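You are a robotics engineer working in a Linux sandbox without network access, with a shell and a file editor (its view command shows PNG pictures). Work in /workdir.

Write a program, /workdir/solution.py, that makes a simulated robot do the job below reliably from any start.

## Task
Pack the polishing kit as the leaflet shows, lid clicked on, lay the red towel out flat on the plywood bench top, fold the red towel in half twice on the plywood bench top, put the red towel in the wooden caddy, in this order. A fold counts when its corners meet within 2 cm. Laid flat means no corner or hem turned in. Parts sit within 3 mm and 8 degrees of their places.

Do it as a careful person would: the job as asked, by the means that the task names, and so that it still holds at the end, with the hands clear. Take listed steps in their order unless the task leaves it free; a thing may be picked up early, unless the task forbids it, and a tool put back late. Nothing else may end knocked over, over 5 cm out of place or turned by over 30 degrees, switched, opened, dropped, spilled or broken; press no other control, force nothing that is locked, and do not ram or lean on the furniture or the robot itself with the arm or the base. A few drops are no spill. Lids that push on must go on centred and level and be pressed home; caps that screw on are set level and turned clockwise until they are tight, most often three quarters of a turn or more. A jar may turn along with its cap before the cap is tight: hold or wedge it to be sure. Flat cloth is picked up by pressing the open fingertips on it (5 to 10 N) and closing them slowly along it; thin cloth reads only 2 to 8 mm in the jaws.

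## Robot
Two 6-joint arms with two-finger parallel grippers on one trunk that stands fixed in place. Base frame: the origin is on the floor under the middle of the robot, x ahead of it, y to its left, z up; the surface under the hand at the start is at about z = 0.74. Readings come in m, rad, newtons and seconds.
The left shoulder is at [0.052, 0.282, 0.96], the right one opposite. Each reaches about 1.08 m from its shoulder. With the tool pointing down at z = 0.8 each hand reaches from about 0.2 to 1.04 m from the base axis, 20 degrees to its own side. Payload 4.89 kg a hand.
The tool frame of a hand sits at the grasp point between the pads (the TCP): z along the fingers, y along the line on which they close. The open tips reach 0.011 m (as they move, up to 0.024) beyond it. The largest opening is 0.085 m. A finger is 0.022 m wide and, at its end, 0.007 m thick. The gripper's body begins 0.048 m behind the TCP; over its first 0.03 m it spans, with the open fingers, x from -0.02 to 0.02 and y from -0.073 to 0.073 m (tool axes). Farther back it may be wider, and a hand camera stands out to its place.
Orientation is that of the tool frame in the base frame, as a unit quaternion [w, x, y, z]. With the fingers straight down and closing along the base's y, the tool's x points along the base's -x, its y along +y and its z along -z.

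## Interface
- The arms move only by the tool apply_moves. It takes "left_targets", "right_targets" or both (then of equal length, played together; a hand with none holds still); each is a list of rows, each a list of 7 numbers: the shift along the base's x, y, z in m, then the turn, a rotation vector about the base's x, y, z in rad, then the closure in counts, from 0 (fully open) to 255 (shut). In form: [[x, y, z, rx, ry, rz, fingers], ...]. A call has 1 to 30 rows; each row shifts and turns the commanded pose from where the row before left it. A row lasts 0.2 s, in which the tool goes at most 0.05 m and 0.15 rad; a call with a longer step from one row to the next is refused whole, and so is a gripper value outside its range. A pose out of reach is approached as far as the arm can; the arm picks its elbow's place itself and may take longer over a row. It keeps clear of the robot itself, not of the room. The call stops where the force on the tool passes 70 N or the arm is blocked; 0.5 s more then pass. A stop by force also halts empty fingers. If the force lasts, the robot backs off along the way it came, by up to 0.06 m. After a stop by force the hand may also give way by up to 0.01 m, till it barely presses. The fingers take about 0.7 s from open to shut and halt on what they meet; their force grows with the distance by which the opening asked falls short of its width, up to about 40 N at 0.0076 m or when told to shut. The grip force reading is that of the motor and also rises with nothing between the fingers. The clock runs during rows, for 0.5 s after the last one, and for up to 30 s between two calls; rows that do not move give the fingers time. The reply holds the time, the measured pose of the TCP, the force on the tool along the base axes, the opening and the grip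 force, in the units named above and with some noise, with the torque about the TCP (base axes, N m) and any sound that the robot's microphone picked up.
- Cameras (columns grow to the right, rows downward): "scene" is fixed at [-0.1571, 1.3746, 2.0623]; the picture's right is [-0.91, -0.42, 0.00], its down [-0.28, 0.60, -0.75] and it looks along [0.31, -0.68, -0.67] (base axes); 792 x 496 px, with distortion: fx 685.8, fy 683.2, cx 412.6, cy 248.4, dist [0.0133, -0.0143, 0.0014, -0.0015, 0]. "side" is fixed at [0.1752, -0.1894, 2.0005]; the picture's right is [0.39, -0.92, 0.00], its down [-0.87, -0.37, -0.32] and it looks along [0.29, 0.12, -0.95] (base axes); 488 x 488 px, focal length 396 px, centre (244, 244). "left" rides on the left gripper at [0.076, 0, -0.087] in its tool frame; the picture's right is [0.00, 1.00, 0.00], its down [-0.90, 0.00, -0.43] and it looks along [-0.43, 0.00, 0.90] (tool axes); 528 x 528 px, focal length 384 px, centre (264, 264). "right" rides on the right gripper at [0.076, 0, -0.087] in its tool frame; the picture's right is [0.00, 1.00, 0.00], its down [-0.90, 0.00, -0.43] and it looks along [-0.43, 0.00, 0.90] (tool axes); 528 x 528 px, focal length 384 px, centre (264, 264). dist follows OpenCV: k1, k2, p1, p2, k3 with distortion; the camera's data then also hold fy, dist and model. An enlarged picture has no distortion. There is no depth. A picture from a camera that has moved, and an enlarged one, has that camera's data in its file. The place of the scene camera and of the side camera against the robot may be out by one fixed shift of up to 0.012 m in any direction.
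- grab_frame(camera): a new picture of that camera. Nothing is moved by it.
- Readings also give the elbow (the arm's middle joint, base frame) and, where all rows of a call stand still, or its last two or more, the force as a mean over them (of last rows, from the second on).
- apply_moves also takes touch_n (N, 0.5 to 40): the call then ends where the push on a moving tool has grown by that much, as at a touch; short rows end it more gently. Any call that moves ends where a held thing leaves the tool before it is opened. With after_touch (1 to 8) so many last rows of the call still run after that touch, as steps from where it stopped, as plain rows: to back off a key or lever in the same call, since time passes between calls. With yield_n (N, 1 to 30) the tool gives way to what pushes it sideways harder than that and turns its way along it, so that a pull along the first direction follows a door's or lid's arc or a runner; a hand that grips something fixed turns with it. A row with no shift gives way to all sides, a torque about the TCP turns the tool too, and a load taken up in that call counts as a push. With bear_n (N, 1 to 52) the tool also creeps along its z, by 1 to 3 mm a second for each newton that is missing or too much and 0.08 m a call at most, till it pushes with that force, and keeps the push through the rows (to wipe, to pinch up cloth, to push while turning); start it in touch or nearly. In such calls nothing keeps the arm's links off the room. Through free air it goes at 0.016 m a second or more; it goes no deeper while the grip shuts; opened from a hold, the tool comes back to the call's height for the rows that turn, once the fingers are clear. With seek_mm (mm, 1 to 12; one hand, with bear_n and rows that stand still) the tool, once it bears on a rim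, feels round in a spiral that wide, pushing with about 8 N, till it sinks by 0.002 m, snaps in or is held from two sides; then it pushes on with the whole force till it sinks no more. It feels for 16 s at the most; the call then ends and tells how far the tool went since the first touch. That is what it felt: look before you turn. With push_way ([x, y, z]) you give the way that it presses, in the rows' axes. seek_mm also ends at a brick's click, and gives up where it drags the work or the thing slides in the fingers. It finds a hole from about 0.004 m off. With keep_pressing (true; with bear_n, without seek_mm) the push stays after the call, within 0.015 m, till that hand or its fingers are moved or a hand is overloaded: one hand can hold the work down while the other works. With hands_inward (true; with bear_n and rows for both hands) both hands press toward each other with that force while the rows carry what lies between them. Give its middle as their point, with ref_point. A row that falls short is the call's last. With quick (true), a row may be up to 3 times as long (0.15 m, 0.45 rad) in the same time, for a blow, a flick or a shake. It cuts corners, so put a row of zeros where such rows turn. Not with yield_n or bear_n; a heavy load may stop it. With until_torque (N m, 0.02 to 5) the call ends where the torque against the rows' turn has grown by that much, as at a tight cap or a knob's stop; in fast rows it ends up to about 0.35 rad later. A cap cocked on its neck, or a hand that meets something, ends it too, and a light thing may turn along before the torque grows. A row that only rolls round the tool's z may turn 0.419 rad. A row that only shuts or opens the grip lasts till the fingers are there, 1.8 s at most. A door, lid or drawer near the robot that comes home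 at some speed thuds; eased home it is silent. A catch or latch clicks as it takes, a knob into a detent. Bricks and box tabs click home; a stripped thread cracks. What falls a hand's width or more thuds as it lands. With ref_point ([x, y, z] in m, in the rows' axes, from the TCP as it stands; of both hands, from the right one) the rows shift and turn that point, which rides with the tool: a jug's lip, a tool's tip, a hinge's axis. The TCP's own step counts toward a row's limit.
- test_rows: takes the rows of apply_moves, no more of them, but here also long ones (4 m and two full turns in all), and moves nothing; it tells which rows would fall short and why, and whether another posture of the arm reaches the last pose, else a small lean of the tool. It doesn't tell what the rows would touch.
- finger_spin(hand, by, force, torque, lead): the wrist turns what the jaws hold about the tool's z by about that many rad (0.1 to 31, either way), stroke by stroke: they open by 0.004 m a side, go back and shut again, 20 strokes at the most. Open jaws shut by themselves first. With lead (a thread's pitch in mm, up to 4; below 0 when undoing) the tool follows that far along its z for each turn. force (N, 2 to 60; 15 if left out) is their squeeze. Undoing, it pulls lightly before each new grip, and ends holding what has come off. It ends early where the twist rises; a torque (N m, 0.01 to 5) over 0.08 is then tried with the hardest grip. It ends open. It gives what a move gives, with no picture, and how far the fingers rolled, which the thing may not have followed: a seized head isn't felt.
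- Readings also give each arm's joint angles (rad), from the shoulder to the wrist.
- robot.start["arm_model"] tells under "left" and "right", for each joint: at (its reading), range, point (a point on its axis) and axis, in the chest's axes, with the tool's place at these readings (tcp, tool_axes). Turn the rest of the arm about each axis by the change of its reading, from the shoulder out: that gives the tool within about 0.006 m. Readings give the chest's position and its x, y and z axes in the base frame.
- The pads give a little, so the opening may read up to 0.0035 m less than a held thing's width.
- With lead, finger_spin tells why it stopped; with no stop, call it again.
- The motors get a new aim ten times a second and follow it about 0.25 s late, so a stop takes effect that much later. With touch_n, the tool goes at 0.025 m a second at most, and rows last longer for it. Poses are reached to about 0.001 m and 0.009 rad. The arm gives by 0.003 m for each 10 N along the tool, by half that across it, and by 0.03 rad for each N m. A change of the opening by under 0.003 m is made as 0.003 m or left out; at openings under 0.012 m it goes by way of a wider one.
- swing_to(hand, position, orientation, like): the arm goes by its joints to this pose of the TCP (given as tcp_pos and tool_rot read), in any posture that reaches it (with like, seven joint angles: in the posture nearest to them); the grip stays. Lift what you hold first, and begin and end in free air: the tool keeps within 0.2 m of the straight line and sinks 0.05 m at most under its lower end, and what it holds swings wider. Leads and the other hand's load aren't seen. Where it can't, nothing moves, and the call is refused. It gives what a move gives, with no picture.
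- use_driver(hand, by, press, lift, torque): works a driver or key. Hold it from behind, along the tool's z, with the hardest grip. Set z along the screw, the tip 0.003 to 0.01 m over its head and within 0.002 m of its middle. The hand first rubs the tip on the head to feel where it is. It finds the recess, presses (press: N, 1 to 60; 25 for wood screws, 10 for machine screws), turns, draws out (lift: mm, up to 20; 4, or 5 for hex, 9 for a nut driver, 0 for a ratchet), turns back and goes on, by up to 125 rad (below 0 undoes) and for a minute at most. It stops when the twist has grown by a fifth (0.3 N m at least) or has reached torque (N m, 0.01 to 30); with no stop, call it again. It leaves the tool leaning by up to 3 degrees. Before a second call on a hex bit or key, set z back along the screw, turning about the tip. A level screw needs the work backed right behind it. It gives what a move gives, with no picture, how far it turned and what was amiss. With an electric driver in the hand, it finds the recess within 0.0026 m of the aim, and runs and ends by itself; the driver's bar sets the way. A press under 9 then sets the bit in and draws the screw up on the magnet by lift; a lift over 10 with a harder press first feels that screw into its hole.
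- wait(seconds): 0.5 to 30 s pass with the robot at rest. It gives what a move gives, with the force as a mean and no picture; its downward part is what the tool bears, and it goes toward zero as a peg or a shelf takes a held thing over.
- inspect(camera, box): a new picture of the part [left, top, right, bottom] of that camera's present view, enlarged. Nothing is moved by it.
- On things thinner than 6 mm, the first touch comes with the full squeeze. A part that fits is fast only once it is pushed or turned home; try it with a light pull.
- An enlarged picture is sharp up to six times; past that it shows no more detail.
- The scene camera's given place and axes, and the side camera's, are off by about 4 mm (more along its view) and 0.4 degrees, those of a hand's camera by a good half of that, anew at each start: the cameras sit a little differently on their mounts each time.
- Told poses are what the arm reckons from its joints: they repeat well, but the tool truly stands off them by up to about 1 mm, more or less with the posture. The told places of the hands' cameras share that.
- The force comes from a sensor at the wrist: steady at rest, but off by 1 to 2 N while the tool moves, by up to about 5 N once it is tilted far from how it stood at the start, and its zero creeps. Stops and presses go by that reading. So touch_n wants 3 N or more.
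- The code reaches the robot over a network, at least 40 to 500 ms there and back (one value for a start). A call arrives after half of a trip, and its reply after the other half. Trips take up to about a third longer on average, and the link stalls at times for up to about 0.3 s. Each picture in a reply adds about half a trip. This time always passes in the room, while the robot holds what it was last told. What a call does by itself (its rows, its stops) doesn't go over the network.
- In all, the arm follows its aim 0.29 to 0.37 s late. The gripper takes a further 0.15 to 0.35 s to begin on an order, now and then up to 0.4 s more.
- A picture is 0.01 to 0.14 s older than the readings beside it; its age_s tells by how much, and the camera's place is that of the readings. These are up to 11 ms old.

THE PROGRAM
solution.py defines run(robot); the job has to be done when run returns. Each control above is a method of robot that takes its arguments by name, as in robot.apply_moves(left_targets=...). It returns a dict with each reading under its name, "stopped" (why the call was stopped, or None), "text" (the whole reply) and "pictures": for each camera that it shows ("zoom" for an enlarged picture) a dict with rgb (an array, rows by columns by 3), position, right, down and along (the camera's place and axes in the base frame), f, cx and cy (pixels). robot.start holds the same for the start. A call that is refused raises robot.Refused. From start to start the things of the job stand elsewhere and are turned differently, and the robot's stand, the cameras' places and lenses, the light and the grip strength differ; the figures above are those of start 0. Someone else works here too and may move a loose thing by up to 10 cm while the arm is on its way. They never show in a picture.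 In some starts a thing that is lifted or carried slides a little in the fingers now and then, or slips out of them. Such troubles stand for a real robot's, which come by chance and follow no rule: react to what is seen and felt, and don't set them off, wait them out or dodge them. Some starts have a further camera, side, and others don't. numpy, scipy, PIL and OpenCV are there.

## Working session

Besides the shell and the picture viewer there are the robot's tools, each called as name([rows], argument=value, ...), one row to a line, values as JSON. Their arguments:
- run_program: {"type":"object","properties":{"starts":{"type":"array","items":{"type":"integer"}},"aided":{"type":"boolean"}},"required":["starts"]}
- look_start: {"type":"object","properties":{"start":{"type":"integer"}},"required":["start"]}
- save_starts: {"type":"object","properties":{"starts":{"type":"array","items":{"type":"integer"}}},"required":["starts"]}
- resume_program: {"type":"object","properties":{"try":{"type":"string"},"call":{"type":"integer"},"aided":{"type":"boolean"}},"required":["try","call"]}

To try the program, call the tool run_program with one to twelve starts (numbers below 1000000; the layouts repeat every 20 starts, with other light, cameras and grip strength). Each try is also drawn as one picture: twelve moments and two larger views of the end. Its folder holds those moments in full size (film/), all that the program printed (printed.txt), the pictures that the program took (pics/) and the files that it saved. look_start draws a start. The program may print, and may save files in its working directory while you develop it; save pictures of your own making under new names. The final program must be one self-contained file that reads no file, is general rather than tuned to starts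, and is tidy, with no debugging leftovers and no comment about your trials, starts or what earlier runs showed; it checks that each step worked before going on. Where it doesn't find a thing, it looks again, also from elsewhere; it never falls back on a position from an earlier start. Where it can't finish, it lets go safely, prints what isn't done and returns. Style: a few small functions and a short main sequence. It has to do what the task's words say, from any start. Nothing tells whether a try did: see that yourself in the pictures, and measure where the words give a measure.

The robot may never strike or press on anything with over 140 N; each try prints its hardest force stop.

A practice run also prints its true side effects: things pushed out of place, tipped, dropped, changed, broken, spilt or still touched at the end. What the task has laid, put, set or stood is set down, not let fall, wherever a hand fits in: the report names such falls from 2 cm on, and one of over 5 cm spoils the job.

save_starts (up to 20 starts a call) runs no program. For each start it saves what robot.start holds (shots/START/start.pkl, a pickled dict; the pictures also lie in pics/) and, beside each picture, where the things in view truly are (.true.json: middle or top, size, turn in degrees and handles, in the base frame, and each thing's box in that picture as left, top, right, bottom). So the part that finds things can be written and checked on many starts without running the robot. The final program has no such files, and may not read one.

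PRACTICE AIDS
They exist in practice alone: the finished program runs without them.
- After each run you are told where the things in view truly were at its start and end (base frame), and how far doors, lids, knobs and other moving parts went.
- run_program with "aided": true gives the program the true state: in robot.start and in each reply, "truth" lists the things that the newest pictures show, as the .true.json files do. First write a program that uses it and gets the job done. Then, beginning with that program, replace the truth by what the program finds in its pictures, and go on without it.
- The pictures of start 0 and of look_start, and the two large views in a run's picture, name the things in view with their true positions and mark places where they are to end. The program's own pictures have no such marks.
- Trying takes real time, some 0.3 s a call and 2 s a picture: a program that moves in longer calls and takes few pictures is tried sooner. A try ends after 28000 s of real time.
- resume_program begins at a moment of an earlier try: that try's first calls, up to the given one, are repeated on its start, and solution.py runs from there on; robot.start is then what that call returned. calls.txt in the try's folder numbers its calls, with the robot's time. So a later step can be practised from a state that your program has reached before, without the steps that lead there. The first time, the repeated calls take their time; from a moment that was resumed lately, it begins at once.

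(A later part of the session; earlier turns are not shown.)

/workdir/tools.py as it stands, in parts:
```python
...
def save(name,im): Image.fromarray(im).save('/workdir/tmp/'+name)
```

View /workdir/tmp/sheet.png

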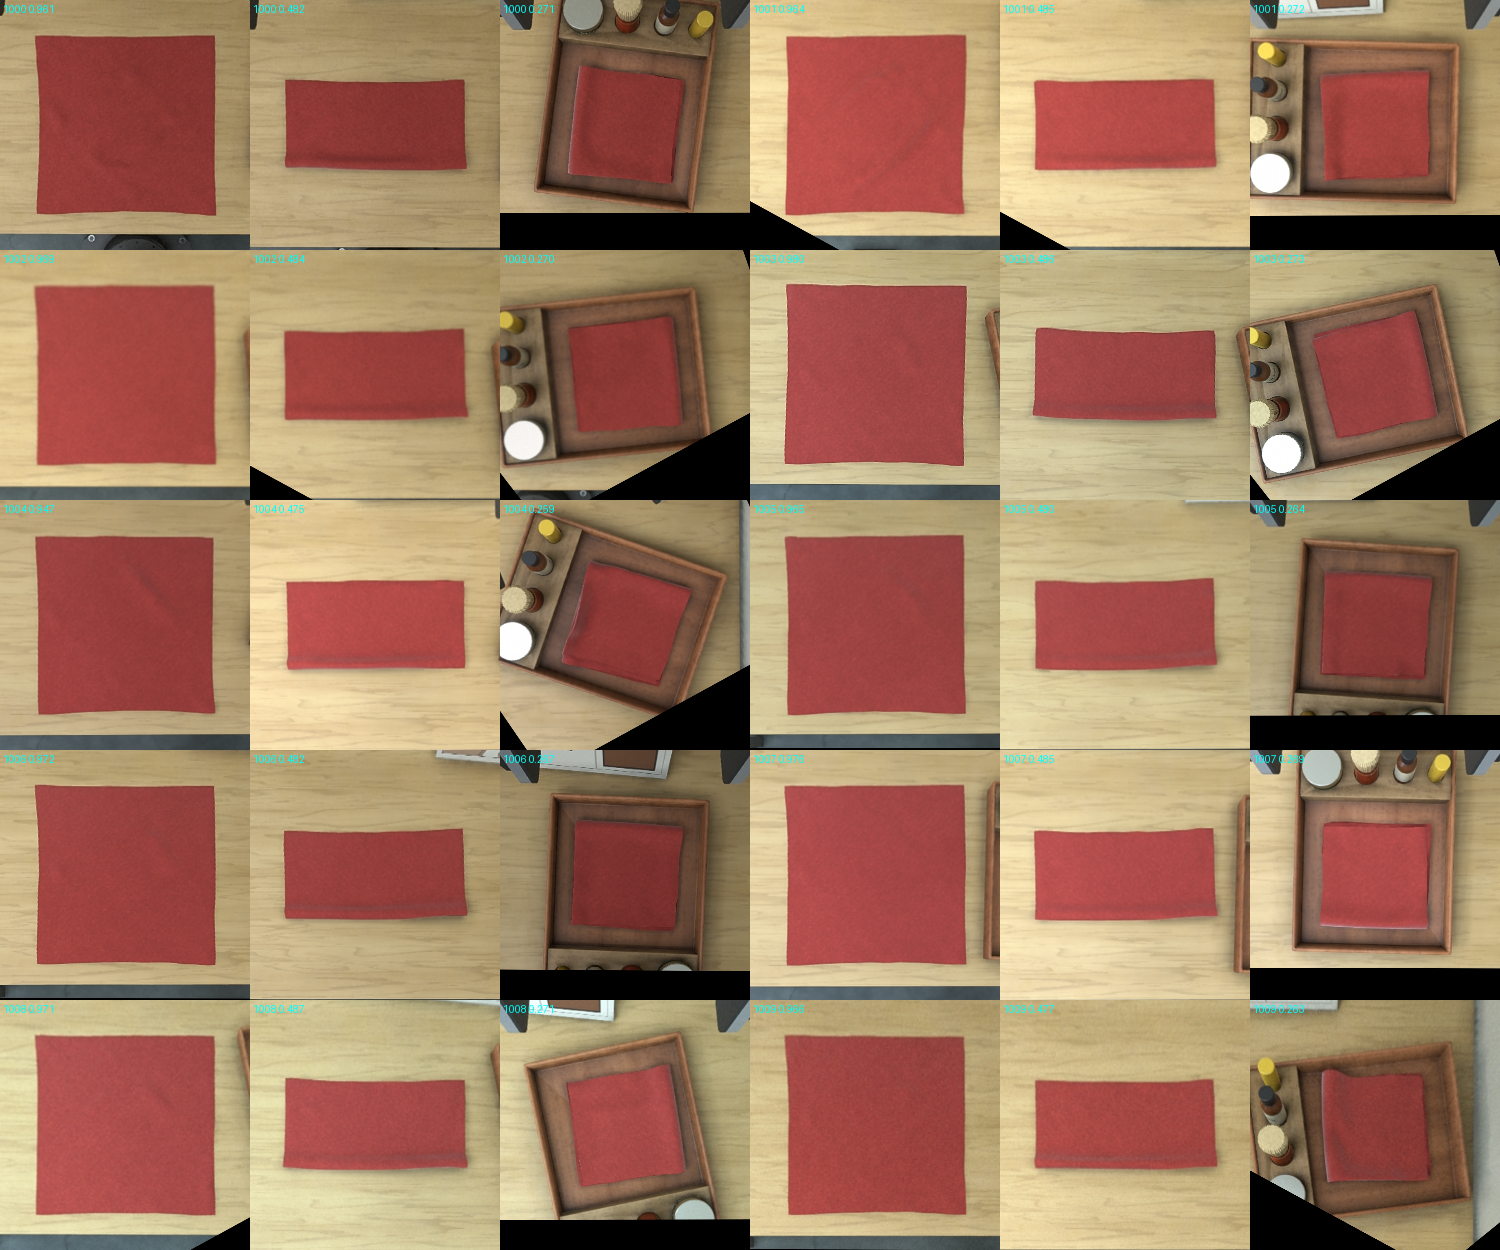

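run_program(starts=[1010,1011,1012,1013,1014,1015,1016,1017,1018,1019])

```text
start 1010: the program ran to its end; ended at 805 s after 361 calls; force stops 0; side effects: none; picture: runs/104_start1010/film.png
truly, at the start (base frame, m): wooden caddy middle [0.634, -0.356, 0.755], turned 8.0 degrees; wax tin middle [0.715, -0.031, 0.755], turned 105.0 degrees; round waxing brush middle [0.515, -0.144, 0.776], turned 138.0 degrees; phial of polish middle [0.372, 0.093, 0.776], turned 69.0 degrees; carnauba stick middle [0.446, -0.052, 0.765], turned 125.0 degrees; tin lid middle [0.661, -0.138, 0.745], turned 99.0 degrees; red towel middle [0.558, 0.226, 0.744], its own corners [[0.532, 0.185, 0.742], [0.494, 0.005, 0.741], [0.543, 0.265, 0.742], [0.636, 0.444, 0.741]], 68% lying open; plywood bench top top [0.69, 0.015, 0.74], turned -90.0 degrees; wooden caddy top [0.639, -0.392, 0.745], turned 8.0 degrees; leaflet middle [0.907, -0.124, 0.873], turned -94.0 degrees
truly, at the end (base frame, m): wooden caddy middle [0.63, -0.356, 0.755], turned 8.0 degrees; wax tin middle [0.539, -0.256, 0.767], turned 101.0 degrees; round waxing brush middle [0.601, -0.247, 0.788], turned 137.0 degrees; phial of polish middle [0.655, -0.24, 0.788], turned 68.0 degrees; carnauba stick middle [0.702, -0.233, 0.777], turned 86.0 degrees; tin lid middle [0.539, -0.256, 0.779], turned 168.0 degrees; red towel middle [0.641, -0.394, 0.749], its own corners [[0.723, -0.464, 0.753], [0.725, -0.46, 0.749], [0.726, -0.458, 0.746], [0.723, -0.459, 0.754]], 26% lying open; plywood bench top top [0.69, 0.015, 0.74], turned -90.0 degrees; wooden caddy top [0.635, -0.393, 0.745], turned 8.0 degrees
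Trying again: the wax stick does not go in
Trying again: the wax stick slipped out

start 1011: the program ran to its end; ended at 726 s after 303 calls; force stops 0; side effects: none; picture: runs/104_start1011/film.png
truly, at the start (base frame, m): wooden caddy middle [0.684, -0.364, 0.755], turned -31.0 degrees; wax tin middle [0.761, -0.022, 0.755], turned -90.0 degrees; round waxing brush middle [0.59, -0.05, 0.776], turned 129.0 degrees; phial of polish middle [0.5, -0.086, 0.776], turned -31.0 degrees; carnauba stick middle [0.521, -0.033, 0.765], turned -73.0 degrees; tin lid middle [0.789, -0.107, 0.745], turned 138.0 degrees; red towel middle [0.668, 0.239, 0.744], its own corners [[0.622, 0.222, 0.742], [0.485, 0.099, 0.741], [0.678, 0.28, 0.742], [0.859, 0.37, 0.741]], 68% lying open; plywood bench top top [0.79, 0.015, 0.74], turned -90.0 degrees; wooden caddy top [0.665, -0.396, 0.745], turned -31.0 degrees
truly, at the end (base frame, m): wooden caddy middle [0.684, -0.363, 0.755], turned -31.0 degrees; wax tin middle [0.676, -0.227, 0.767], turned -79.0 degrees; round waxing brush middle [0.729, -0.259, 0.788], turned 117.0 degrees; phial of polish middle [0.776, -0.288, 0.788], turned -89.0 degrees; carnauba stick middle [0.818, -0.312, 0.777], turned -96.0 degrees; tin lid middle [0.676, -0.227, 0.779], turned 138.0 degrees; red towel middle [0.661, -0.397, 0.75], its own corners [[0.761, -0.385, 0.752], [0.765, -0.372, 0.749], [0.769, -0.367, 0.746], [0.762, -0.367, 0.754]], 27% lying open; plywood bench top top [0.79, 0.015, 0.74], turned -90.0 degrees; wooden caddy top [0.665, -0.395, 0.745], turned -31.0 degrees

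start 1012: the program ran to its end; ended at 681 s after 296 calls; force stops 0; side effects: none; picture: runs/104_start1012/film.png
truly, at the start (base frame, m): wooden caddy middle [0.763, -0.422, 0.755], turned -11.0 degrees; wax tin middle [0.854, -0.156, 0.755], turned 84.0 degrees; round waxing brush middle [0.613, -0.146, 0.776], turned -63.0 degrees; phial of polish middle [0.722, -0.199, 0.776], turned -74.0 degrees; carnauba stick middle [0.787, -0.037, 0.765], turned 78.0 degrees; tin lid middle [0.703, -0.064, 0.745], turned -180.0 degrees; red towel middle [0.733, 0.164, 0.744], its own corners [[0.695, 0.133, 0.742], [0.604, -0.027, 0.741], [0.73, 0.206, 0.742], [0.874, 0.348, 0.741]], 68% lying open; plywood bench top top [0.84, -0.035, 0.74], turned -90.0 degrees; wooden caddy top [0.756, -0.458, 0.745], turned -11.0 degrees
truly, at the end (base frame, m): wooden caddy middle [0.763, -0.422, 0.755], turned -11.0 degrees; wax tin middle [0.71, -0.296, 0.767], turned 80.0 degrees; round waxing brush middle [0.771, -0.308, 0.788], turned -63.0 degrees; phial of polish middle [0.825, -0.319, 0.788], turned -75.0 degrees; carnauba stick middle [0.872, -0.329, 0.777], turned 78.0 degrees; tin lid middle [0.71, -0.296, 0.779], turned 180.0 degrees; red towel middle [0.752, -0.464, 0.749], its own corners [[0.657, -0.518, 0.752], [0.655, -0.516, 0.749], [0.653, -0.517, 0.746], [0.663, -0.518, 0.754]], 26% lying open; plywood bench top top [0.84, -0.035, 0.74], turned -90.0 degrees; wooden caddy top [0.756, -0.458, 0.745], turned -11.0 degrees
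Trying again: the wax tin is not where it was

start 1013: the program ran to its end; ended at 653 s after 289 calls; force stops 0; side effects: none; picture: runs/104_start1013/film.png
truly, at the start (base frame, m): wooden caddy middle [0.678, -0.313, 0.755], turned -90.0 degrees; wax tin middle [0.824, -0.116, 0.755], turned -46.0 degrees; round waxing brush middle [0.561, -0.14, 0.776], turned -112.0 degrees; phial of polish middle [0.627, -0.086, 0.776], turned 107.0 degrees; carnauba stick middle [0.667, -0.155, 0.765], turned 68.0 degrees; tin lid middle [0.721, -0.086, 0.745], turned 87.0 degrees; red towel middle [0.69, 0.194, 0.744], its own corners [[0.659, 0.155, 0.742], [0.603, -0.019, 0.741], [0.678, 0.234, 0.742], [0.789, 0.402, 0.741]], 68% lying open; plywood bench top top [0.84, -0.035, 0.74], turned -90.0 degrees; wooden caddy top [0.641, -0.313, 0.745], turned -90.0 degrees; leaflet middle [0.997, -0.235, 0.873], turned -97.0 degrees
truly, at the end (base frame, m): wooden caddy middle [0.677, -0.313, 0.755], turned -89.0 degrees; wax tin middle [0.789, -0.235, 0.767], turned -48.0 degrees; round waxing brush middle [0.789, -0.298, 0.788], turned 134.0 degrees; phial of polish middle [0.789, -0.353, 0.788], turned 27.0 degrees; carnauba stick middle [0.79, -0.4, 0.777], turned 68.0 degrees; tin lid middle [0.789, -0.235, 0.779], turned 89.0 degrees; red towel middle [0.639, -0.314, 0.749], its own corners [[0.718, -0.242, 0.751], [0.717, -0.241, 0.748], [0.718, -0.238, 0.746], [0.713, -0.238, 0.753]], 25% lying open; plywood bench top top [0.84, -0.035, 0.74], turned -90.0 degrees; wooden caddy top [0.64, -0.313, 0.745], turned -89.0 degrees

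start 1014: the program ran to its end; ended at 615 s after 294 calls; force stops 0; side effects: none; picture: runs/104_start1014/film.png
truly, at the start (base frame, m): wooden caddy middle [0.575, -0.339, 0.755], turned -116.0 degrees; wax tin middle [0.695, -0.104, 0.755], turned 71.0 degrees; round waxing brush middle [0.612, 0.008, 0.776], turned -165.0 degrees; phial of polish middle [0.433, -0.056, 0.776], turned 111.0 degrees; carnauba stick middle [0.388, 0.11, 0.765], turned 179.0 degrees; tin lid middle [0.568, -0.09, 0.745], turned -49.0 degrees; red towel middle [0.577, 0.262, 0.744], its own corners [[0.533, 0.242, 0.742], [0.403, 0.112, 0.741], [0.586, 0.303, 0.742], [0.761, 0.402, 0.741]], 68% lying open; plywood bench top top [0.69, 0.015, 0.74], turned -90.0 degrees; wooden caddy top [0.542, -0.323, 0.745], turned -116.0 degrees; leaflet middle [0.893, -0.035, 0.873], turned -91.0 degrees
truly, at the end (base frame, m): wooden caddy middle [0.575, -0.339, 0.755], turned -116.0 degrees; wax tin middle [0.71, -0.32, 0.767], turned 70.0 degrees; round waxing brush middle [0.682, -0.376, 0.788], turned -108.0 degrees; phial of polish middle [0.656, -0.425, 0.788], turned 180.0 degrees; carnauba stick middle [0.635, -0.468, 0.777], turned -112.0 degrees; tin lid middle [0.71, -0.32, 0.779], turned -50.0 degrees; red towel middle [0.54, -0.319, 0.749], its own corners [[0.646, -0.292, 0.75], [0.644, -0.292, 0.748], [0.647, -0.292, 0.746], [0.64, -0.286, 0.752]], 26% lying open; plywood bench top top [0.69, 0.015, 0.74], turned -90.0 degrees; wooden caddy top [0.542, -0.323, 0.745], turned -116.0 degrees

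start 1015: the program ran to its end; ended at 640 s after 281 calls; force stops 0; side effects: none; picture: runs/104_start1015/film.png
truly, at the start (base frame, m): wooden caddy middle [0.723, -0.358, 0.755], turned -103.0 degrees; wax tin middle [0.846, -0.157, 0.755], turned 164.0 degrees; round waxing brush middle [0.76, -0.033, 0.776], turned 125.0 degrees; phial of polish middle [0.642, -0.089, 0.776], turned 41.0 degrees; carnauba stick middle [0.584, -0.157, 0.765], turned 52.0 degrees; tin lid middle [0.749, -0.114, 0.745], turned -14.0 degrees; red towel middle [0.735, 0.185, 0.744], its own corners [[0.7, 0.151, 0.742], [0.624, -0.017, 0.741], [0.728, 0.226, 0.742], [0.858, 0.381, 0.741]], 68% lying open; plywood bench top top [0.84, -0.035, 0.74], turned -90.0 degrees; wooden caddy top [0.687, -0.35, 0.745], turned -103.0 degrees
truly, at the end (base frame, m): wooden caddy middle [0.724, -0.355, 0.755], turned -104.0 degrees; wax tin middle [0.851, -0.307, 0.767], turned 164.0 degrees; round waxing brush middle [0.836, -0.369, 0.788], turned -167.0 degrees; phial of polish middle [0.823, -0.421, 0.788], turned 111.0 degrees; carnauba stick middle [0.812, -0.469, 0.777], turned -19.0 degrees; tin lid middle [0.851, -0.307, 0.779], turned -61.0 degrees; red towel middle [0.686, -0.341, 0.75], its own corners [[0.783, -0.292, 0.749], [0.782, -0.3, 0.748], [0.786, -0.287, 0.746], [0.776, -0.287, 0.751]], 25% lying open; plywood bench top top [0.84, -0.035, 0.74], turned -90.0 degrees; wooden caddy top [0.688, -0.347, 0.745], turned -104.0 degrees

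start 1016: the program ran to its end; ended at 638 s after 299 calls; force stops 0; side effects: none; picture: runs/104_start1016/film.png
truly, at the start (base frame, m): wooden caddy middle [0.582, -0.327, 0.755], turned -122.0 degrees; wax tin middle [0.688, -0.065, 0.755], turned -87.0 degrees; round waxing brush middle [0.526, -0.062, 0.776], turned 159.0 degrees; phial of polish middle [0.644, 0.077, 0.776], turned 157.0 degrees; carnauba stick middle [0.375, -0.044, 0.765], turned -132.0 degrees; tin lid middle [0.604, -0.084, 0.745], turned 119.0 degrees; red towel middle [0.553, 0.244, 0.744], its own corners [[0.521, 0.206, 0.742], [0.461, 0.032, 0.741], [0.542, 0.284, 0.742], [0.657, 0.45, 0.741]], 68% lying open; plywood bench top top [0.69, 0.015, 0.74], turned -90.0 degrees; wooden caddy top [0.551, -0.308, 0.745], turned -122.0 degrees; leaflet middle [0.898, -0.194, 0.873], turned -92.0 degrees
truly, at the end (base frame, m): wooden caddy middle [0.582, -0.327, 0.755], turned -122.0 degrees; wax tin middle [0.718, -0.322, 0.767], turned -87.0 degrees; round waxing brush middle [0.684, -0.376, 0.788], turned -156.0 degrees; phial of polish middle [0.655, -0.422, 0.788], turned -145.0 degrees; carnauba stick middle [0.629, -0.462, 0.777], turned -75.0 degrees; tin lid middle [0.718, -0.322, 0.779], turned 118.0 degrees; red towel middle [0.55, -0.306, 0.749], its own corners [[0.658, -0.282, 0.749], [0.656, -0.283, 0.747], [0.654, -0.289, 0.746], [0.654, -0.28, 0.751]], 27% lying open; plywood bench top top [0.69, 0.015, 0.74], turned -90.0 degrees; wooden caddy top [0.551, -0.308, 0.745], turned -122.0 degrees

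start 1017: the program ran to its end; ended at 704 s after 306 calls; force stops 0; side effects: none; picture: runs/104_start1017/film.png
truly, at the start (base frame, m): wooden caddy middle [0.683, -0.376, 0.755], turned 18.0 degrees; wax tin middle [0.778, -0.049, 0.755], turned -3.0 degrees; round waxing brush middle [0.584, -0.07, 0.776], turned -38.0 degrees; phial of polish middle [0.485, -0.049, 0.776], turned -170.0 degrees; carnauba stick middle [0.6, -0.148, 0.765], turned -24.0 degrees; tin lid middle [0.693, -0.005, 0.745], turned 99.0 degrees; red towel middle [0.629, 0.244, 0.744], its own corners [[0.595, 0.209, 0.742], [0.524, 0.039, 0.741], [0.621, 0.285, 0.742], [0.746, 0.443, 0.741]], 68% lying open; plywood bench top top [0.79, 0.015, 0.74], turned -90.0 degrees; wooden caddy top [0.694, -0.411, 0.745], turned 18.0 degrees
truly, at the end (base frame, m): wooden caddy middle [0.682, -0.376, 0.755], turned 18.0 degrees; wax tin middle [0.574, -0.294, 0.767], turned 1.0 degrees; round waxing brush middle [0.633, -0.274, 0.788], turned -26.0 degrees; phial of polish middle [0.685, -0.257, 0.788], turned -170.0 degrees; carnauba stick middle [0.731, -0.242, 0.777], turned -20.0 degrees; tin lid middle [0.574, -0.294, 0.779], turned 99.0 degrees; red towel middle [0.666, -0.405, 0.76], its own corners [[0.786, -0.461, 0.747], [0.769, -0.461, 0.747], [0.6, -0.251, 0.767], [0.782, -0.456, 0.75]], 28% lying open; plywood bench top top [0.79, 0.015, 0.74], turned -90.0 degrees; wooden caddy top [0.693, -0.412, 0.745], turned 18.0 degrees
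Trying again: the wax tin is not where it was
Stopped: the towel does not lie within the tray. Not done: put the towel in the caddy

start 1018: the program ran to its end; ended at 608 s after 277 calls; force stops 0; side effects: none; picture: runs/104_start1018/film.png
truly, at the start (base frame, m): wooden caddy middle [0.805, -0.443, 0.755], turned 3.0 degrees; wax tin middle [0.924, -0.167, 0.755], turned 14.0 degrees; round waxing brush middle [0.576, 0.003, 0.777], turned 155.0 degrees; phial of polish middle [0.798, -0.087, 0.776], turned -38.0 degrees; carnauba stick middle [0.703, -0.177, 0.765], turned 173.0 degrees; tin lid middle [0.823, -0.211, 0.745], turned -101.0 degrees; red towel middle [0.753, 0.157, 0.744], its own corners [[0.71, 0.135, 0.742], [0.585, -0.003, 0.741], [0.759, 0.199, 0.742], [0.929, 0.307, 0.741]], 67% lying open; plywood bench top top [0.89, -0.085, 0.74], turned -90.0 degrees; wooden caddy top [0.807, -0.48, 0.745], turned 3.0 degrees
truly, at the end (base frame, m): wooden caddy middle [0.805, -0.442, 0.755], turned 3.0 degrees; wax tin middle [0.722, -0.335, 0.767], turned 15.0 degrees; round waxing brush middle [0.784, -0.331, 0.788], turned 154.0 degrees; phial of polish middle [0.839, -0.328, 0.788], turned -38.0 degrees; carnauba stick middle [0.887, -0.325, 0.777], turned 173.0 degrees; tin lid middle [0.722, -0.335, 0.779], turned -55.0 degrees; red towel middle [0.803, -0.489, 0.748], its own corners [[0.729, -0.568, 0.75], [0.726, -0.568, 0.747], [0.725, -0.563, 0.746], [0.735, -0.563, 0.753]], 26% lying open; plywood bench top top [0.89, -0.085, 0.74], turned -90.0 degrees; wooden caddy top [0.807, -0.479, 0.745], turned 3.0 degrees
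Trying again: the brush is not where it was

start 1019: the program ran to its end; ended at 626 s after 293 calls; force stops 0; side effects: none; picture: runs/104_start1019/film.png
truly, at the start (base frame, m): wooden caddy middle [0.667, -0.376, 0.755], turned 23.0 degrees; wax tin middle [0.714, 0.014, 0.755], turned -94.0 degrees; round waxing brush middle [0.522, -0.03, 0.776], turned -92.0 degrees; phial of polish middle [0.481, -0.14, 0.776], turned 170.0 degrees; carnauba stick middle [0.776, -0.118, 0.765], turned -22.0 degrees; tin lid middle [0.812, -0.054, 0.745], turned 85.0 degrees; red towel middle [0.653, 0.263, 0.744], its own corners [[0.607, 0.245, 0.742], [0.471, 0.121, 0.741], [0.663, 0.303, 0.742], [0.843, 0.394, 0.741]], 68% lying open; plywood bench top top [0.79, 0.015, 0.74], turned -90.0 degrees; wooden caddy top [0.681, -0.41, 0.745], turned 23.0 degrees; leaflet middle [1.001, -0.209, 0.873], turned -96.0 degrees
truly, at the end (base frame, m): wooden caddy middle [0.667, -0.376, 0.755], turned 23.0 degrees; wax tin middle [0.553, -0.302, 0.767], turned -93.0 degrees; round waxing brush middle [0.611, -0.278, 0.788], turned -80.0 degrees; phial of polish middle [0.662, -0.257, 0.788], turned -179.0 degrees; carnauba stick middle [0.706, -0.238, 0.777], turned -10.0 degrees; tin lid middle [0.553, -0.302, 0.78], turned 63.0 degrees; red towel middle [0.682, -0.407, 0.749], its own corners [[0.582, -0.365, 0.75], [0.584, -0.369, 0.748], [0.578, -0.372, 0.746], [0.581, -0.372, 0.751]], 26% lying open; plywood bench top top [0.79, 0.015, 0.74], turned -90.0 degrees; wooden caddy top [0.681, -0.41, 0.745], turned 23.0 degrees
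```

```bash
cd /workdir
python - <<'E'
import glob
from PIL import Image,ImageDraw
W=Image.new('RGB',(1500,900))
k=0
for s,idx in ((1017,[-13,-10,-9,-8,-7,-6,-5,-4,-2,-1]),(1011,[-6,-5,-4,-2,-1])):
  fs=sorted(glob.glob(f'/workdir/runs/104_start{s}/pics/*.png'))
  for i in idx:
    f=fs[i]; im=Image.open(f).convert('RGB').resize((300,300),Image.LANCZOS); ImageDraw.Draw(im).text((3,3),f[-24:],fill=(0,255,255)); W.paste(im,(k%5*300,k//5*300)); k+=1
W.save('/workdir/tmp/sheet.png')
E
tail -32 runs/104_start1017/calls.txt | tr '\n' ';'; ls runs/104_start1017/film
```

```text
275 622.9 s apply_moves;276 624.5 s apply_moves;277 628.9 s apply_moves;278 629.2 s grab_frame;279 632.4 s apply_moves;280 634.0 s apply_moves;281 636.2 s apply_moves;282 639.6 s apply_moves;283 641.2 s apply_moves;284 644.3 s apply_moves;285 644.6 s grab_frame;286 648.9 s apply_moves;287 649.3 s grab_frame;288 651.9 s test_rows;289 652.3 s test_rows;290 652.7 s test_rows;291 653.0 s test_rows;292 657.4 s apply_moves;293 657.8 s grab_frame;294 662.8 s apply_moves;295 667.5 s apply_moves;296 669.0 s apply_moves;297 676.0 s apply_moves;298 677.2 s apply_moves;299 683.8 s apply_moves;300 690.8 s apply_moves;301 693.1 s apply_moves;302 694.9 s apply_moves;303 696.9 s apply_moves;304 700.0 s apply_moves;305 700.4 s grab_frame;306 704.3 s apply_moves;00_0s.png
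01_26s.png
02_62s.png
03_92s.png
04_133s.png
05_170s.png
06_239s.png
07_300s.png
08_413s.png
09_509s.png
10_663s.png
11_704s.png
```

View /workdir/tmp/sheet.png

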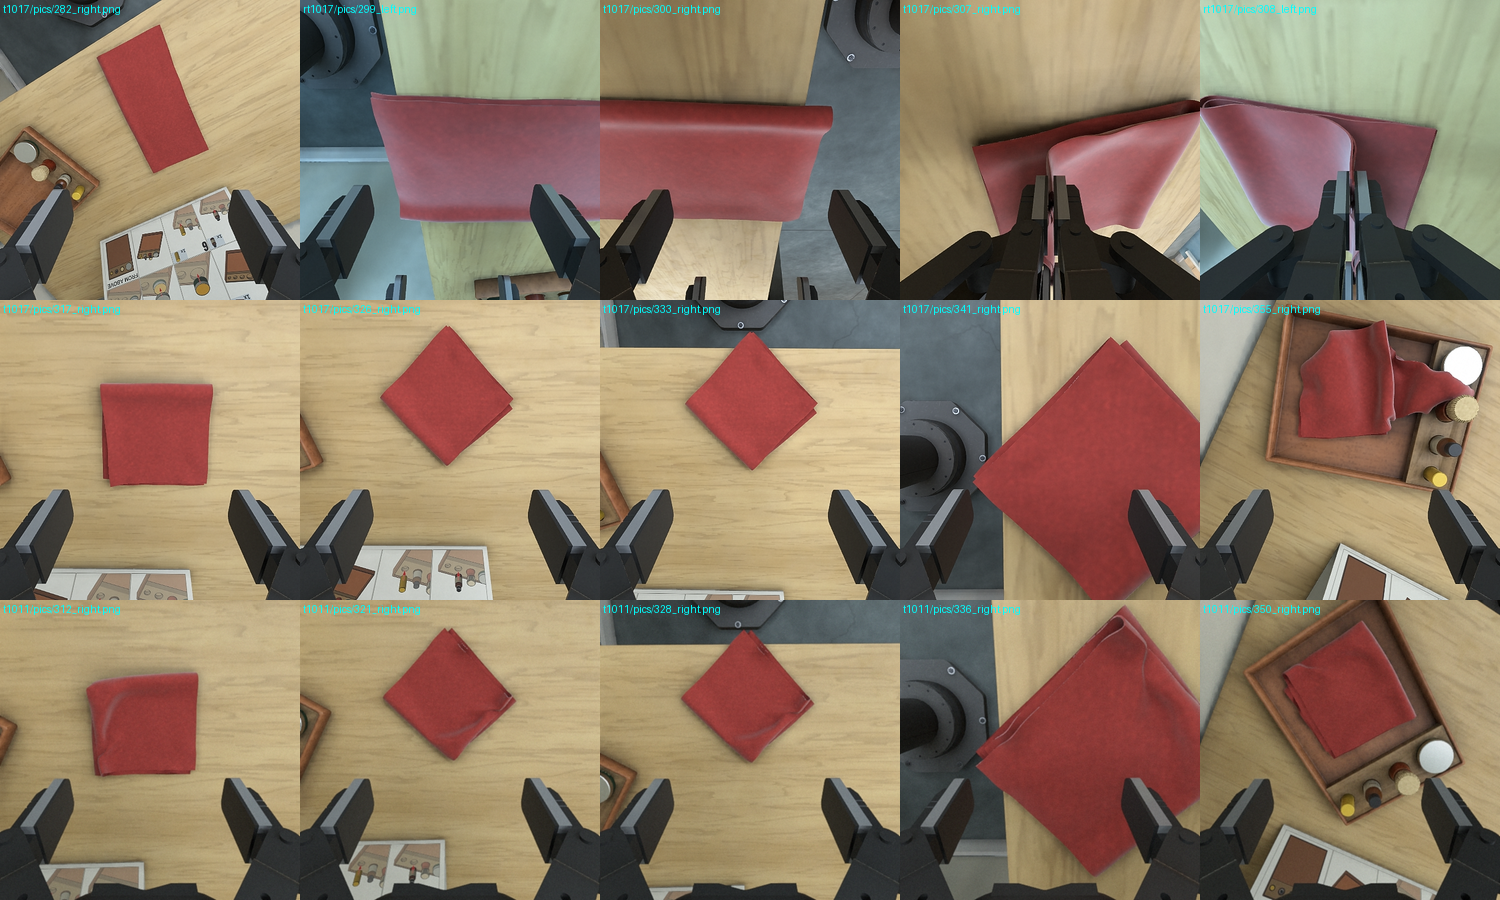

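```bash
cd /workdir; cat src/e_fold.py
```

```text
# ---------------------------------------------------------------- folding

OVERHANG = 0.021                            # much more, and the hem hangs down
GAP = 0.004                                 # between the bench's edge and the finger under the hem
CREEP = 0.004                               # carrying draws the upper half this far back from the corners
TILTS = (1.0, 0.9, 0.8, 0.7, 0.6, 0.5)
CLOSING = (0.065, 0.04, 0.012, 0.0)         # openings by which the jaws shut on a hem


def corners_of(outline):
    """The corners of a four-sided outline that lies about square to the bench: [near, far][right, left]."""
    middle, *halves = box_of(outline)
    ahead, aside = sorted(halves, key=lambda half: -abs(unit(half)[0]))
    axes = np.array([ahead * np.sign(ahead[0]), aside * np.sign(aside[1])])
    local = (outline - middle) @ np.linalg.inv(axes)

    def hems(along, out):
        chosen = [(sign * out > 0.6) & (abs(along) < 0.8) for sign in (-1, 1)]
        return [np.polyfit(along[points], out[points], 1) for points in chosen]

    return middle + np.array([[np.linalg.solve([[1, -end[0]], [-side[0], 1]], [end[1], side[1]])
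                               for side in hems(*local.T)] for end in hems(*local.T[::-1])]) @ axes


def tilted(point, yaw, lean, tilt, width=0.0):
    """The pose with the fingertips about this point and the hand then tipped to point forward."""
    turn = Rotation.from_rotvec([0, -tilt, 0]) * Rotation.from_euler("ZY", (yaw, lean))
    return posed(point, (0, 0, tip_reach(width)), turn.as_euler("ZYX"))


def see_folded(job, folds):
    """The corners of the towel, which must lie as the neat rectangle that so many folds give."""
    size = TOWEL / np.array([(1, 1), (1, 2), (2, 2)][folds])
    outline = see_towel(job, RIGHT, job.room.home() - 0.02 * AHEAD, size[0] + 0.06)
    tw('FOLDS %d' % folds, outline)  #D
    sides = 2 * np.linalg.norm(box_of(outline)[1:], axis=1)
    if np.abs(sides - size).max() > 0.025 or area_of(outline) < 0.88 * sides.prod():
        raise Trouble("the towel does not lie neatly")
    return corners_of(outline)


def shove(job, spot, goal, turn):
    """Slide and turn the towel under the open fingertips of the right hand."""
    drag(job, {RIGHT: [posed(at(xy, 0.004), (0, 0, tip_reach(OPEN)), (yaw, 0, 0))
                       for xy, yaw in [(spot, -turn / 2), (goal, turn / 2)]]}, OPEN, 8)


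def slide_out(job, corners):
    """Slide the towel until its near side stands out over the bench's edge; give its corners.

    That side droops, so its place is reckoned from the far one. The cloth is always drawn, never pushed.
    """
    for _ in range(4):
        goal = np.array([job.room.front - OVERHANG + 0.003 * job.room.setbacks + TOWEL, job.room.home()[1]])
        near, far = corners
        if (np.abs(far.mean(axis=0) - goal) < (0.003, 0.015)).all() and np.ptp(far[:, 0]) < 0.006:
            return corners
        side = unit(far[1] - far[0])
        inward = far[:, 0].mean() > goal[0]
        back = TOWEL - 0.065 if inward else 0.06
        shove(job, far.mean(axis=0) + back * across(side), goal - (back + 0.002 * inward) * AHEAD, np.arcsin(side[0]))
        outline = see_towel(job, RIGHT, goal - TOWEL / 2 * AHEAD, TOWEL + 0.03)
        corners = corners_of(outline)
        tw('slid', outline); note('overhang', job.room.front + TOWEL - corners[1, :, 0], 'true', (job.true_front - np.sort(true_corners()[:, 0])).clip(-0.1))  #D
    raise Trouble("the towel does not slide to the bench's edge")


def scoop(room, y, out, angles, tilt):
    """Poses that bring one finger under the hem that stands so far out at this y, raise it and shut the jaws on it.

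    The stations are the lower fingertip's distance from the bench's edge, its height, the opening and the tilt.
    """
    corner = 0.011 * abs(np.sin(angles[1]))                 # by which a leaning fingertip reaches farther
    low, high = max(0.016 - OPEN * np.sin(tilt), -0.04), 0.004 + corner * np.cos(tilt)
    clear = GAP + 0.0015 * (1 + room.setbacks) + corner * np.sin(tilt)
    stations = [(0, 0.07, OPEN, 0), (out + 0.012, 0.03, OPEN, tilt), (out + 0.012, low, OPEN, tilt),
                (clear, low, OPEN, tilt), (clear, high, OPEN, tilt), *[(GAP, high, width, tilt) for width in CLOSING]]
    return [tilted(at((room.front - back + width / 2 * np.cos(tip), y), height + width / 2 * np.sin(tip)),
                   *angles, tip, width) for back, height, width, tip in stations]


def take_hem(job, paths, layers):
    """From over the hem, scoop it up and grip it by its faces; the bench's edge is sighted from close by first."""
    arms, shift = job.arms, (find_front(job.look(), job.room.front) - job.room.front, 0, 0)
    note('front', np.array([job.room.front - job.true_front, job.room.front + shift[0] - job.true_front]))  #D

    def stage(first, last):
        return {hand: [shifted(pose, shift) for pose in poses[first:last]] for hand, poses in paths.items()}

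    shut = (arms.move(stage(1, 4), step=0.015, rest=1)
            and arms.move(stage(4, -1), step=0.005, width=(OPEN, *CLOSING[:-1]), touch_n=15)
            and any(arms.move(stage(-1, None), step=0.004, width=0.0) for _ in range(3)))
    rel('shut', job)  #D
    if not (shut and all(0.5 * layers * LAYER < arms.width(hand) < layers * LAYER + 0.0025 for hand in paths)):
        arms.jaws(list(paths), OPEN, rows=3)
        arms.move({hand: [shifted(arms.pose(hand), (-0.03, 0, 0)), *poses[1::-1]] for hand, poses in paths.items()},
                  step=0.012)
        raise Trouble("the hem does not lie flat between the fingers")


def arc(start, goal, angles, tilt, back):
    """Poses that carry the hem, which is held at the start, over to the goal; the hand tips from `tilt` to `back`."""
    top = np.linalg.norm(goal - start) / 2 - 0.025
    return [tilted(at(start + share * (goal - start), 0.014 + height * top), *angles, tip) for share, height, tip in
            [(0.02, 0.1, tilt), (0.4, 0.92, 0.2), (0.5, 1, 0), (0.6, 0.92, 0), (0.82, 0.42, back), (0.92, 0.18, back),
             (0.96, 0.1, back), (1, 0, back)]]


def sight_corners(job, corners, ahead):
    """For each hand, the towel's near (-1) or far (1) corner as its camera shows it, or else as it is expected."""
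    cell, half, free, seen = 0.0005, 24, 36, {}
    rows, columns = np.indices((2 * half + 1,) * 2) - half
    for hand, corner in zip((RIGHT, LEFT), corners):
        view, cloth = job.look(hand), (ahead * rows < 0) & (SIDE[hand] * columns < 0)
        chart = view.chart(view.shares["towel"], corner - (half + free) * cell, (2 * (half + free) + 1,) * 2, cell,
                           0.0035 * ahead)
        weights = np.float32(cloth / cloth.sum() - 3 * ~cloth / (~cloth).sum())
        score, where = peak(cv2.matchTemplate(chart, weights, cv2.TM_CCORR))
        note("corner" if ahead > 0 else "near", float(score), (where - free) * cell)  #D
        seen[hand] = corner + (where - free) * cell * (score > 0.6)
    return seen


def fall(overhang):
    """How far beyond the fingertips a hem lands that was taken with this overhang."""
    return 0.0205 + 1.3 * (overhang - OVERHANG)


def plan_fold(job, corners):
    """For each hand, the poses that take up its near corner and those that lay it on the far one."""
    room, (near, far) = job.room, corners
    apart = near[1, 1] - near[0, 1] - 0.04
    starts = {hand: np.array([room.front - GAP, near[:, 1].mean() + SIDE[hand] * apart / 2]) for hand in HANDS}
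    ends = {hand: far.mean(axis=0) + SIDE[hand] * apart / 2 * unit(far[1] - far[0]) for hand in HANDS}
    goals = {hand: end - fall(room.front + TOWEL - end[0]) * AHEAD for hand, end in ends.items()}
    wide = apart > 0.2
    for back, tilt, leans in product((-0.3, 0), TILTS, [(0, 0), (0.3, 0)] if wide else [(-0.3, -0.3), (-0.1, -0.5)]):
        angles = {hand: (-SIDE[hand] * np.pi / 2, lean) for hand, lean in zip(HANDS, leans)}
        taking = {hand: scoop(room, starts[hand][1], OVERHANG, angles[hand], tilt) for hand in HANDS}
        laying = {hand: arc(starts[hand], goals[hand], angles[hand], tilt, back) for hand in HANDS}
        if (min(room.clearance(hand, pose, 0.02) for hand in HANDS for pose in laying[hand]) > 0
                and job.arms.reaches({hand: taking[hand] + laying[hand] for hand in HANDS})):
            note('fold', back, tilt, leans)  #D
            return taking, laying
    raise Trouble("the towel lies out of reach")


def fold(job, folds):
    """Carry the near side of the towel, which has so many folds as yet, over onto the far one."""
    arms, corners = job.arms, slide_out(job, see_folded(job, folds))
    taking, laying = plan_fold(job, corners)
    arms.park(RIGHT)
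    mark(job)  #D
    arms.travel({hand: poses[0] for hand, poses in taking.items()}, 0.1, width=OPEN, rest=2)
    near = sight_corners(job, corners[0], -1)
    take_hem(job, taking, 2 ** folds)
    arms.lead({hand: poses[:-2] for hand, poses in laying.items()}, step=0.012, rest=2)
    far = sight_corners(job, corners[1], 1)
    note("true", *(true_corners()[job.ref[1][2:], :2] - corners[1]))  #D
    free = [LEFT] if folds else HANDS       # on the right, the first fold leaves no corners
    aside = np.mean([far[hand][1] - near[hand][1] - (laying[hand][-1] - laying[hand][0])[1] for hand in free])
    shifts = {hand: np.array([far[hand][0] - expected[0], aside]) + CREEP * folds
              for hand, expected in zip((RIGHT, LEFT), corners[1])}
    arms.lead({hand: [shifted(pose, np.r_[shifts[hand], 0]) for pose in poses[-2:]] for hand, poses in laying.items()},
              step=0.012, rest=1)
    rel('down', job)  #D
    sweep_off(job, HANDS, AHEAD)
    arms.move({hand: [shifted(arms.pose(hand), [0, 0.06 * SIDE[hand], 0.05])] for hand in HANDS})
    arms.park(*HANDS)


def turn_towel(job, folds, angle):
    """Turn the folded towel on the bench."""
    shove(job, see_folded(job, folds).mean(axis=(0, 1)), job.room.home(), angle)


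def sweep_off(job, hands, way):
    """Let go of a hem, moving on so that it falls forward."""
    arms = job.arms
    arms.jaws(hands, 0.014, rows=2)
    arms.move({hand: [shifted(arms.pose(hand), np.r_[0.013 * way, 0.013])] for hand in hands}, step=0.006, width=0.04)
    arms.move({hand: [shifted(arms.pose(hand), np.r_[0.01 * way, 0.04])] for hand in hands}, step=0.01)


# ---------------------------------------------------------------- stowing

PEAK = 0.028                                # how far the four corners stand out over the bench's edge
SLING = 0.2                                 # how far the folded towel hangs below the fingertips


def slide_corners_out(job):
    """Slide the folded towel, which lies with its four corners toward the robot, out to the edge; give their y."""
    middle = job.room.home()
    for _ in range(5):
        outline = see_towel(job, RIGHT, middle, 0.27)
        goal = np.array([job.room.front - PEAK + 0.003 * job.room.setbacks, job.room.home()[1]])
        near, _, _, far = sorted(corners_of(outline).reshape(4, 2), key=lambda corner: corner[0])
        way, middle = unit(far - near), goal + DIAGONAL / 4 * AHEAD
        tw('FOLDS 2', outline); note("diamond", near - goal, way)  #D
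        if (np.abs(near - goal) < (0.003, 0.015)).all() and abs(way[1]) < 0.08:
            return near[1]
        shove(job, near + 0.1 * way, goal + 0.1 * AHEAD, -bearing(way))
    raise Trouble("the towel does not slide to the bench's edge")


def rate_layings(room):
    """Ways of laying the towel along a diagonal of the tray: (worth, angles for taking it, poses, direction).

    A tipped hand buckles the hanging towel, so it tips late if there is room for that.
    """
    stations = [(-0.135, SLING + 0.04), (-0.125, SLING + 0.003), (-0.105, SLING - 0.008), (-0.105, SLING - 0.04),
                (-0.02, 0.09), (0.078, 0.014)]
    tilts = (0.3, 0.15, 0, -0.15, -0.3)
    for quarter, sense, lean, early, late in product(range(-4, 5), (-1, 1), LEANS[::2], tilts, tilts):
        yaw = room.caddy[2] + (quarter + 0.5) * np.pi / 2
        way = sense * across(heading(yaw))
        if abs(yaw) < 2.2 and abs(late - early) < 0.4:
            turns = (Rotation.from_rotvec(np.outer([early] * 5 + [late], np.r_[across(way), 0]))
                     * Rotation.from_euler("ZY", (yaw, lean))).as_euler("ZYX")
            poses = [posed(at(from_caddy(room.caddy, TRAY) + ahead * way, TRAY_FLOOR + height), (0, 0, tip_reach(0.0)),
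                           turn) for (ahead, height), turn in zip(stations, turns)]
            past_parts = way @ across(heading(room.caddy[2])) < 0
            worth = (min(0.012, *(room.clearance(RIGHT, pose, 0.03) for pose in poses)) - 0.004 * past_parts
                     - 0.015 * abs(lean) - 0.06 * abs(early) - 0.015 * abs(late - 0.3) - 0.001 * abs(yaw))
            yield worth, (sense * np.pi / 2, lean), poses, way


def peel(room, y, angles, tilt):
    """Poses that raise the towel by its corners, which are held at this y, until it hangs free."""
    stations = [(0.005, 0, 0.025, tilt), (0.11, 0, 0.095, 0), (0.2, 0, 0.17, 0), (0.21, -0.05, SLING + 0.1, 0)]
    return [tilted(at((room.front - GAP + ahead, y + aside), height), *angles, tip)
            for ahead, aside, height, tip in stations]


def plan_stowing(job, y):
    """The best poses that the arm can follow to take, raise, carry and lay the towel, and the direction of laying."""
    layings = sorted(rate_layings(job.room), key=lambda option: -option[0])[:60]
    for (worth, angles, laying, way), tilt in product(layings, TILTS):
        taking, raising = scoop(job.room, y, PEAK, angles, tilt), peel(job.room, y, angles, tilt)
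        carrying = [*np.linspace(raising[-1], shifted(laying[0], 0.06 * UP), 3)[1:], laying[0]]
        if job.arms.reaches({RIGHT: taking + raising + carrying + laying}):
            note('stow', float(worth), way, laying[-1][3:], tilt)  #D
            return taking, raising, carrying, laying[1:], way
    raise Trouble("the caddy's tray is out of reach")


def stow(job):
    """Take the folded towel by its four corners and lay it in the caddy's tray."""
    arms, y = job.arms, slide_corners_out(job)
    mark(job)  #D
    survey(job)
    taking, raising, carrying, laying, way = plan_stowing(job, y)
    arms.travel({RIGHT: taking[0]}, 0.1, width=OPEN)
    take_hem(job, {RIGHT: taking}, 4)
    arms.lead({RIGHT: raising}, step=0.015)
    rel('hang', job)  #D
    arms.lead({RIGHT: carrying}, step=0.02, rest=4)
    snap(job)  #D
    arms.lead({RIGHT: laying}, step=0.012)
    sweep_off(job, [RIGHT], way)


def check_tray(job):
    """Make sure that the towel lies folded within the tray."""
    outline = outline_in(look_down(job, RIGHT, from_caddy(job.room.caddy, TRAY), 0.26), 0.008)
    tw('TRAY', outline); note(to_caddy(job.room.caddy, true_corners()[:, :2].mean(axis=0)))  #D
    if outline is None or np.abs(to_caddy(job.room.caddy, outline) - TRAY).max() > 0.12:
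        raise Trouble("the towel does not lie within the tray")
    if abs(area_of(outline) / TOWEL ** 2 - 0.26) > 0.03:
        raise Trouble("the towel has not stayed folded")
```

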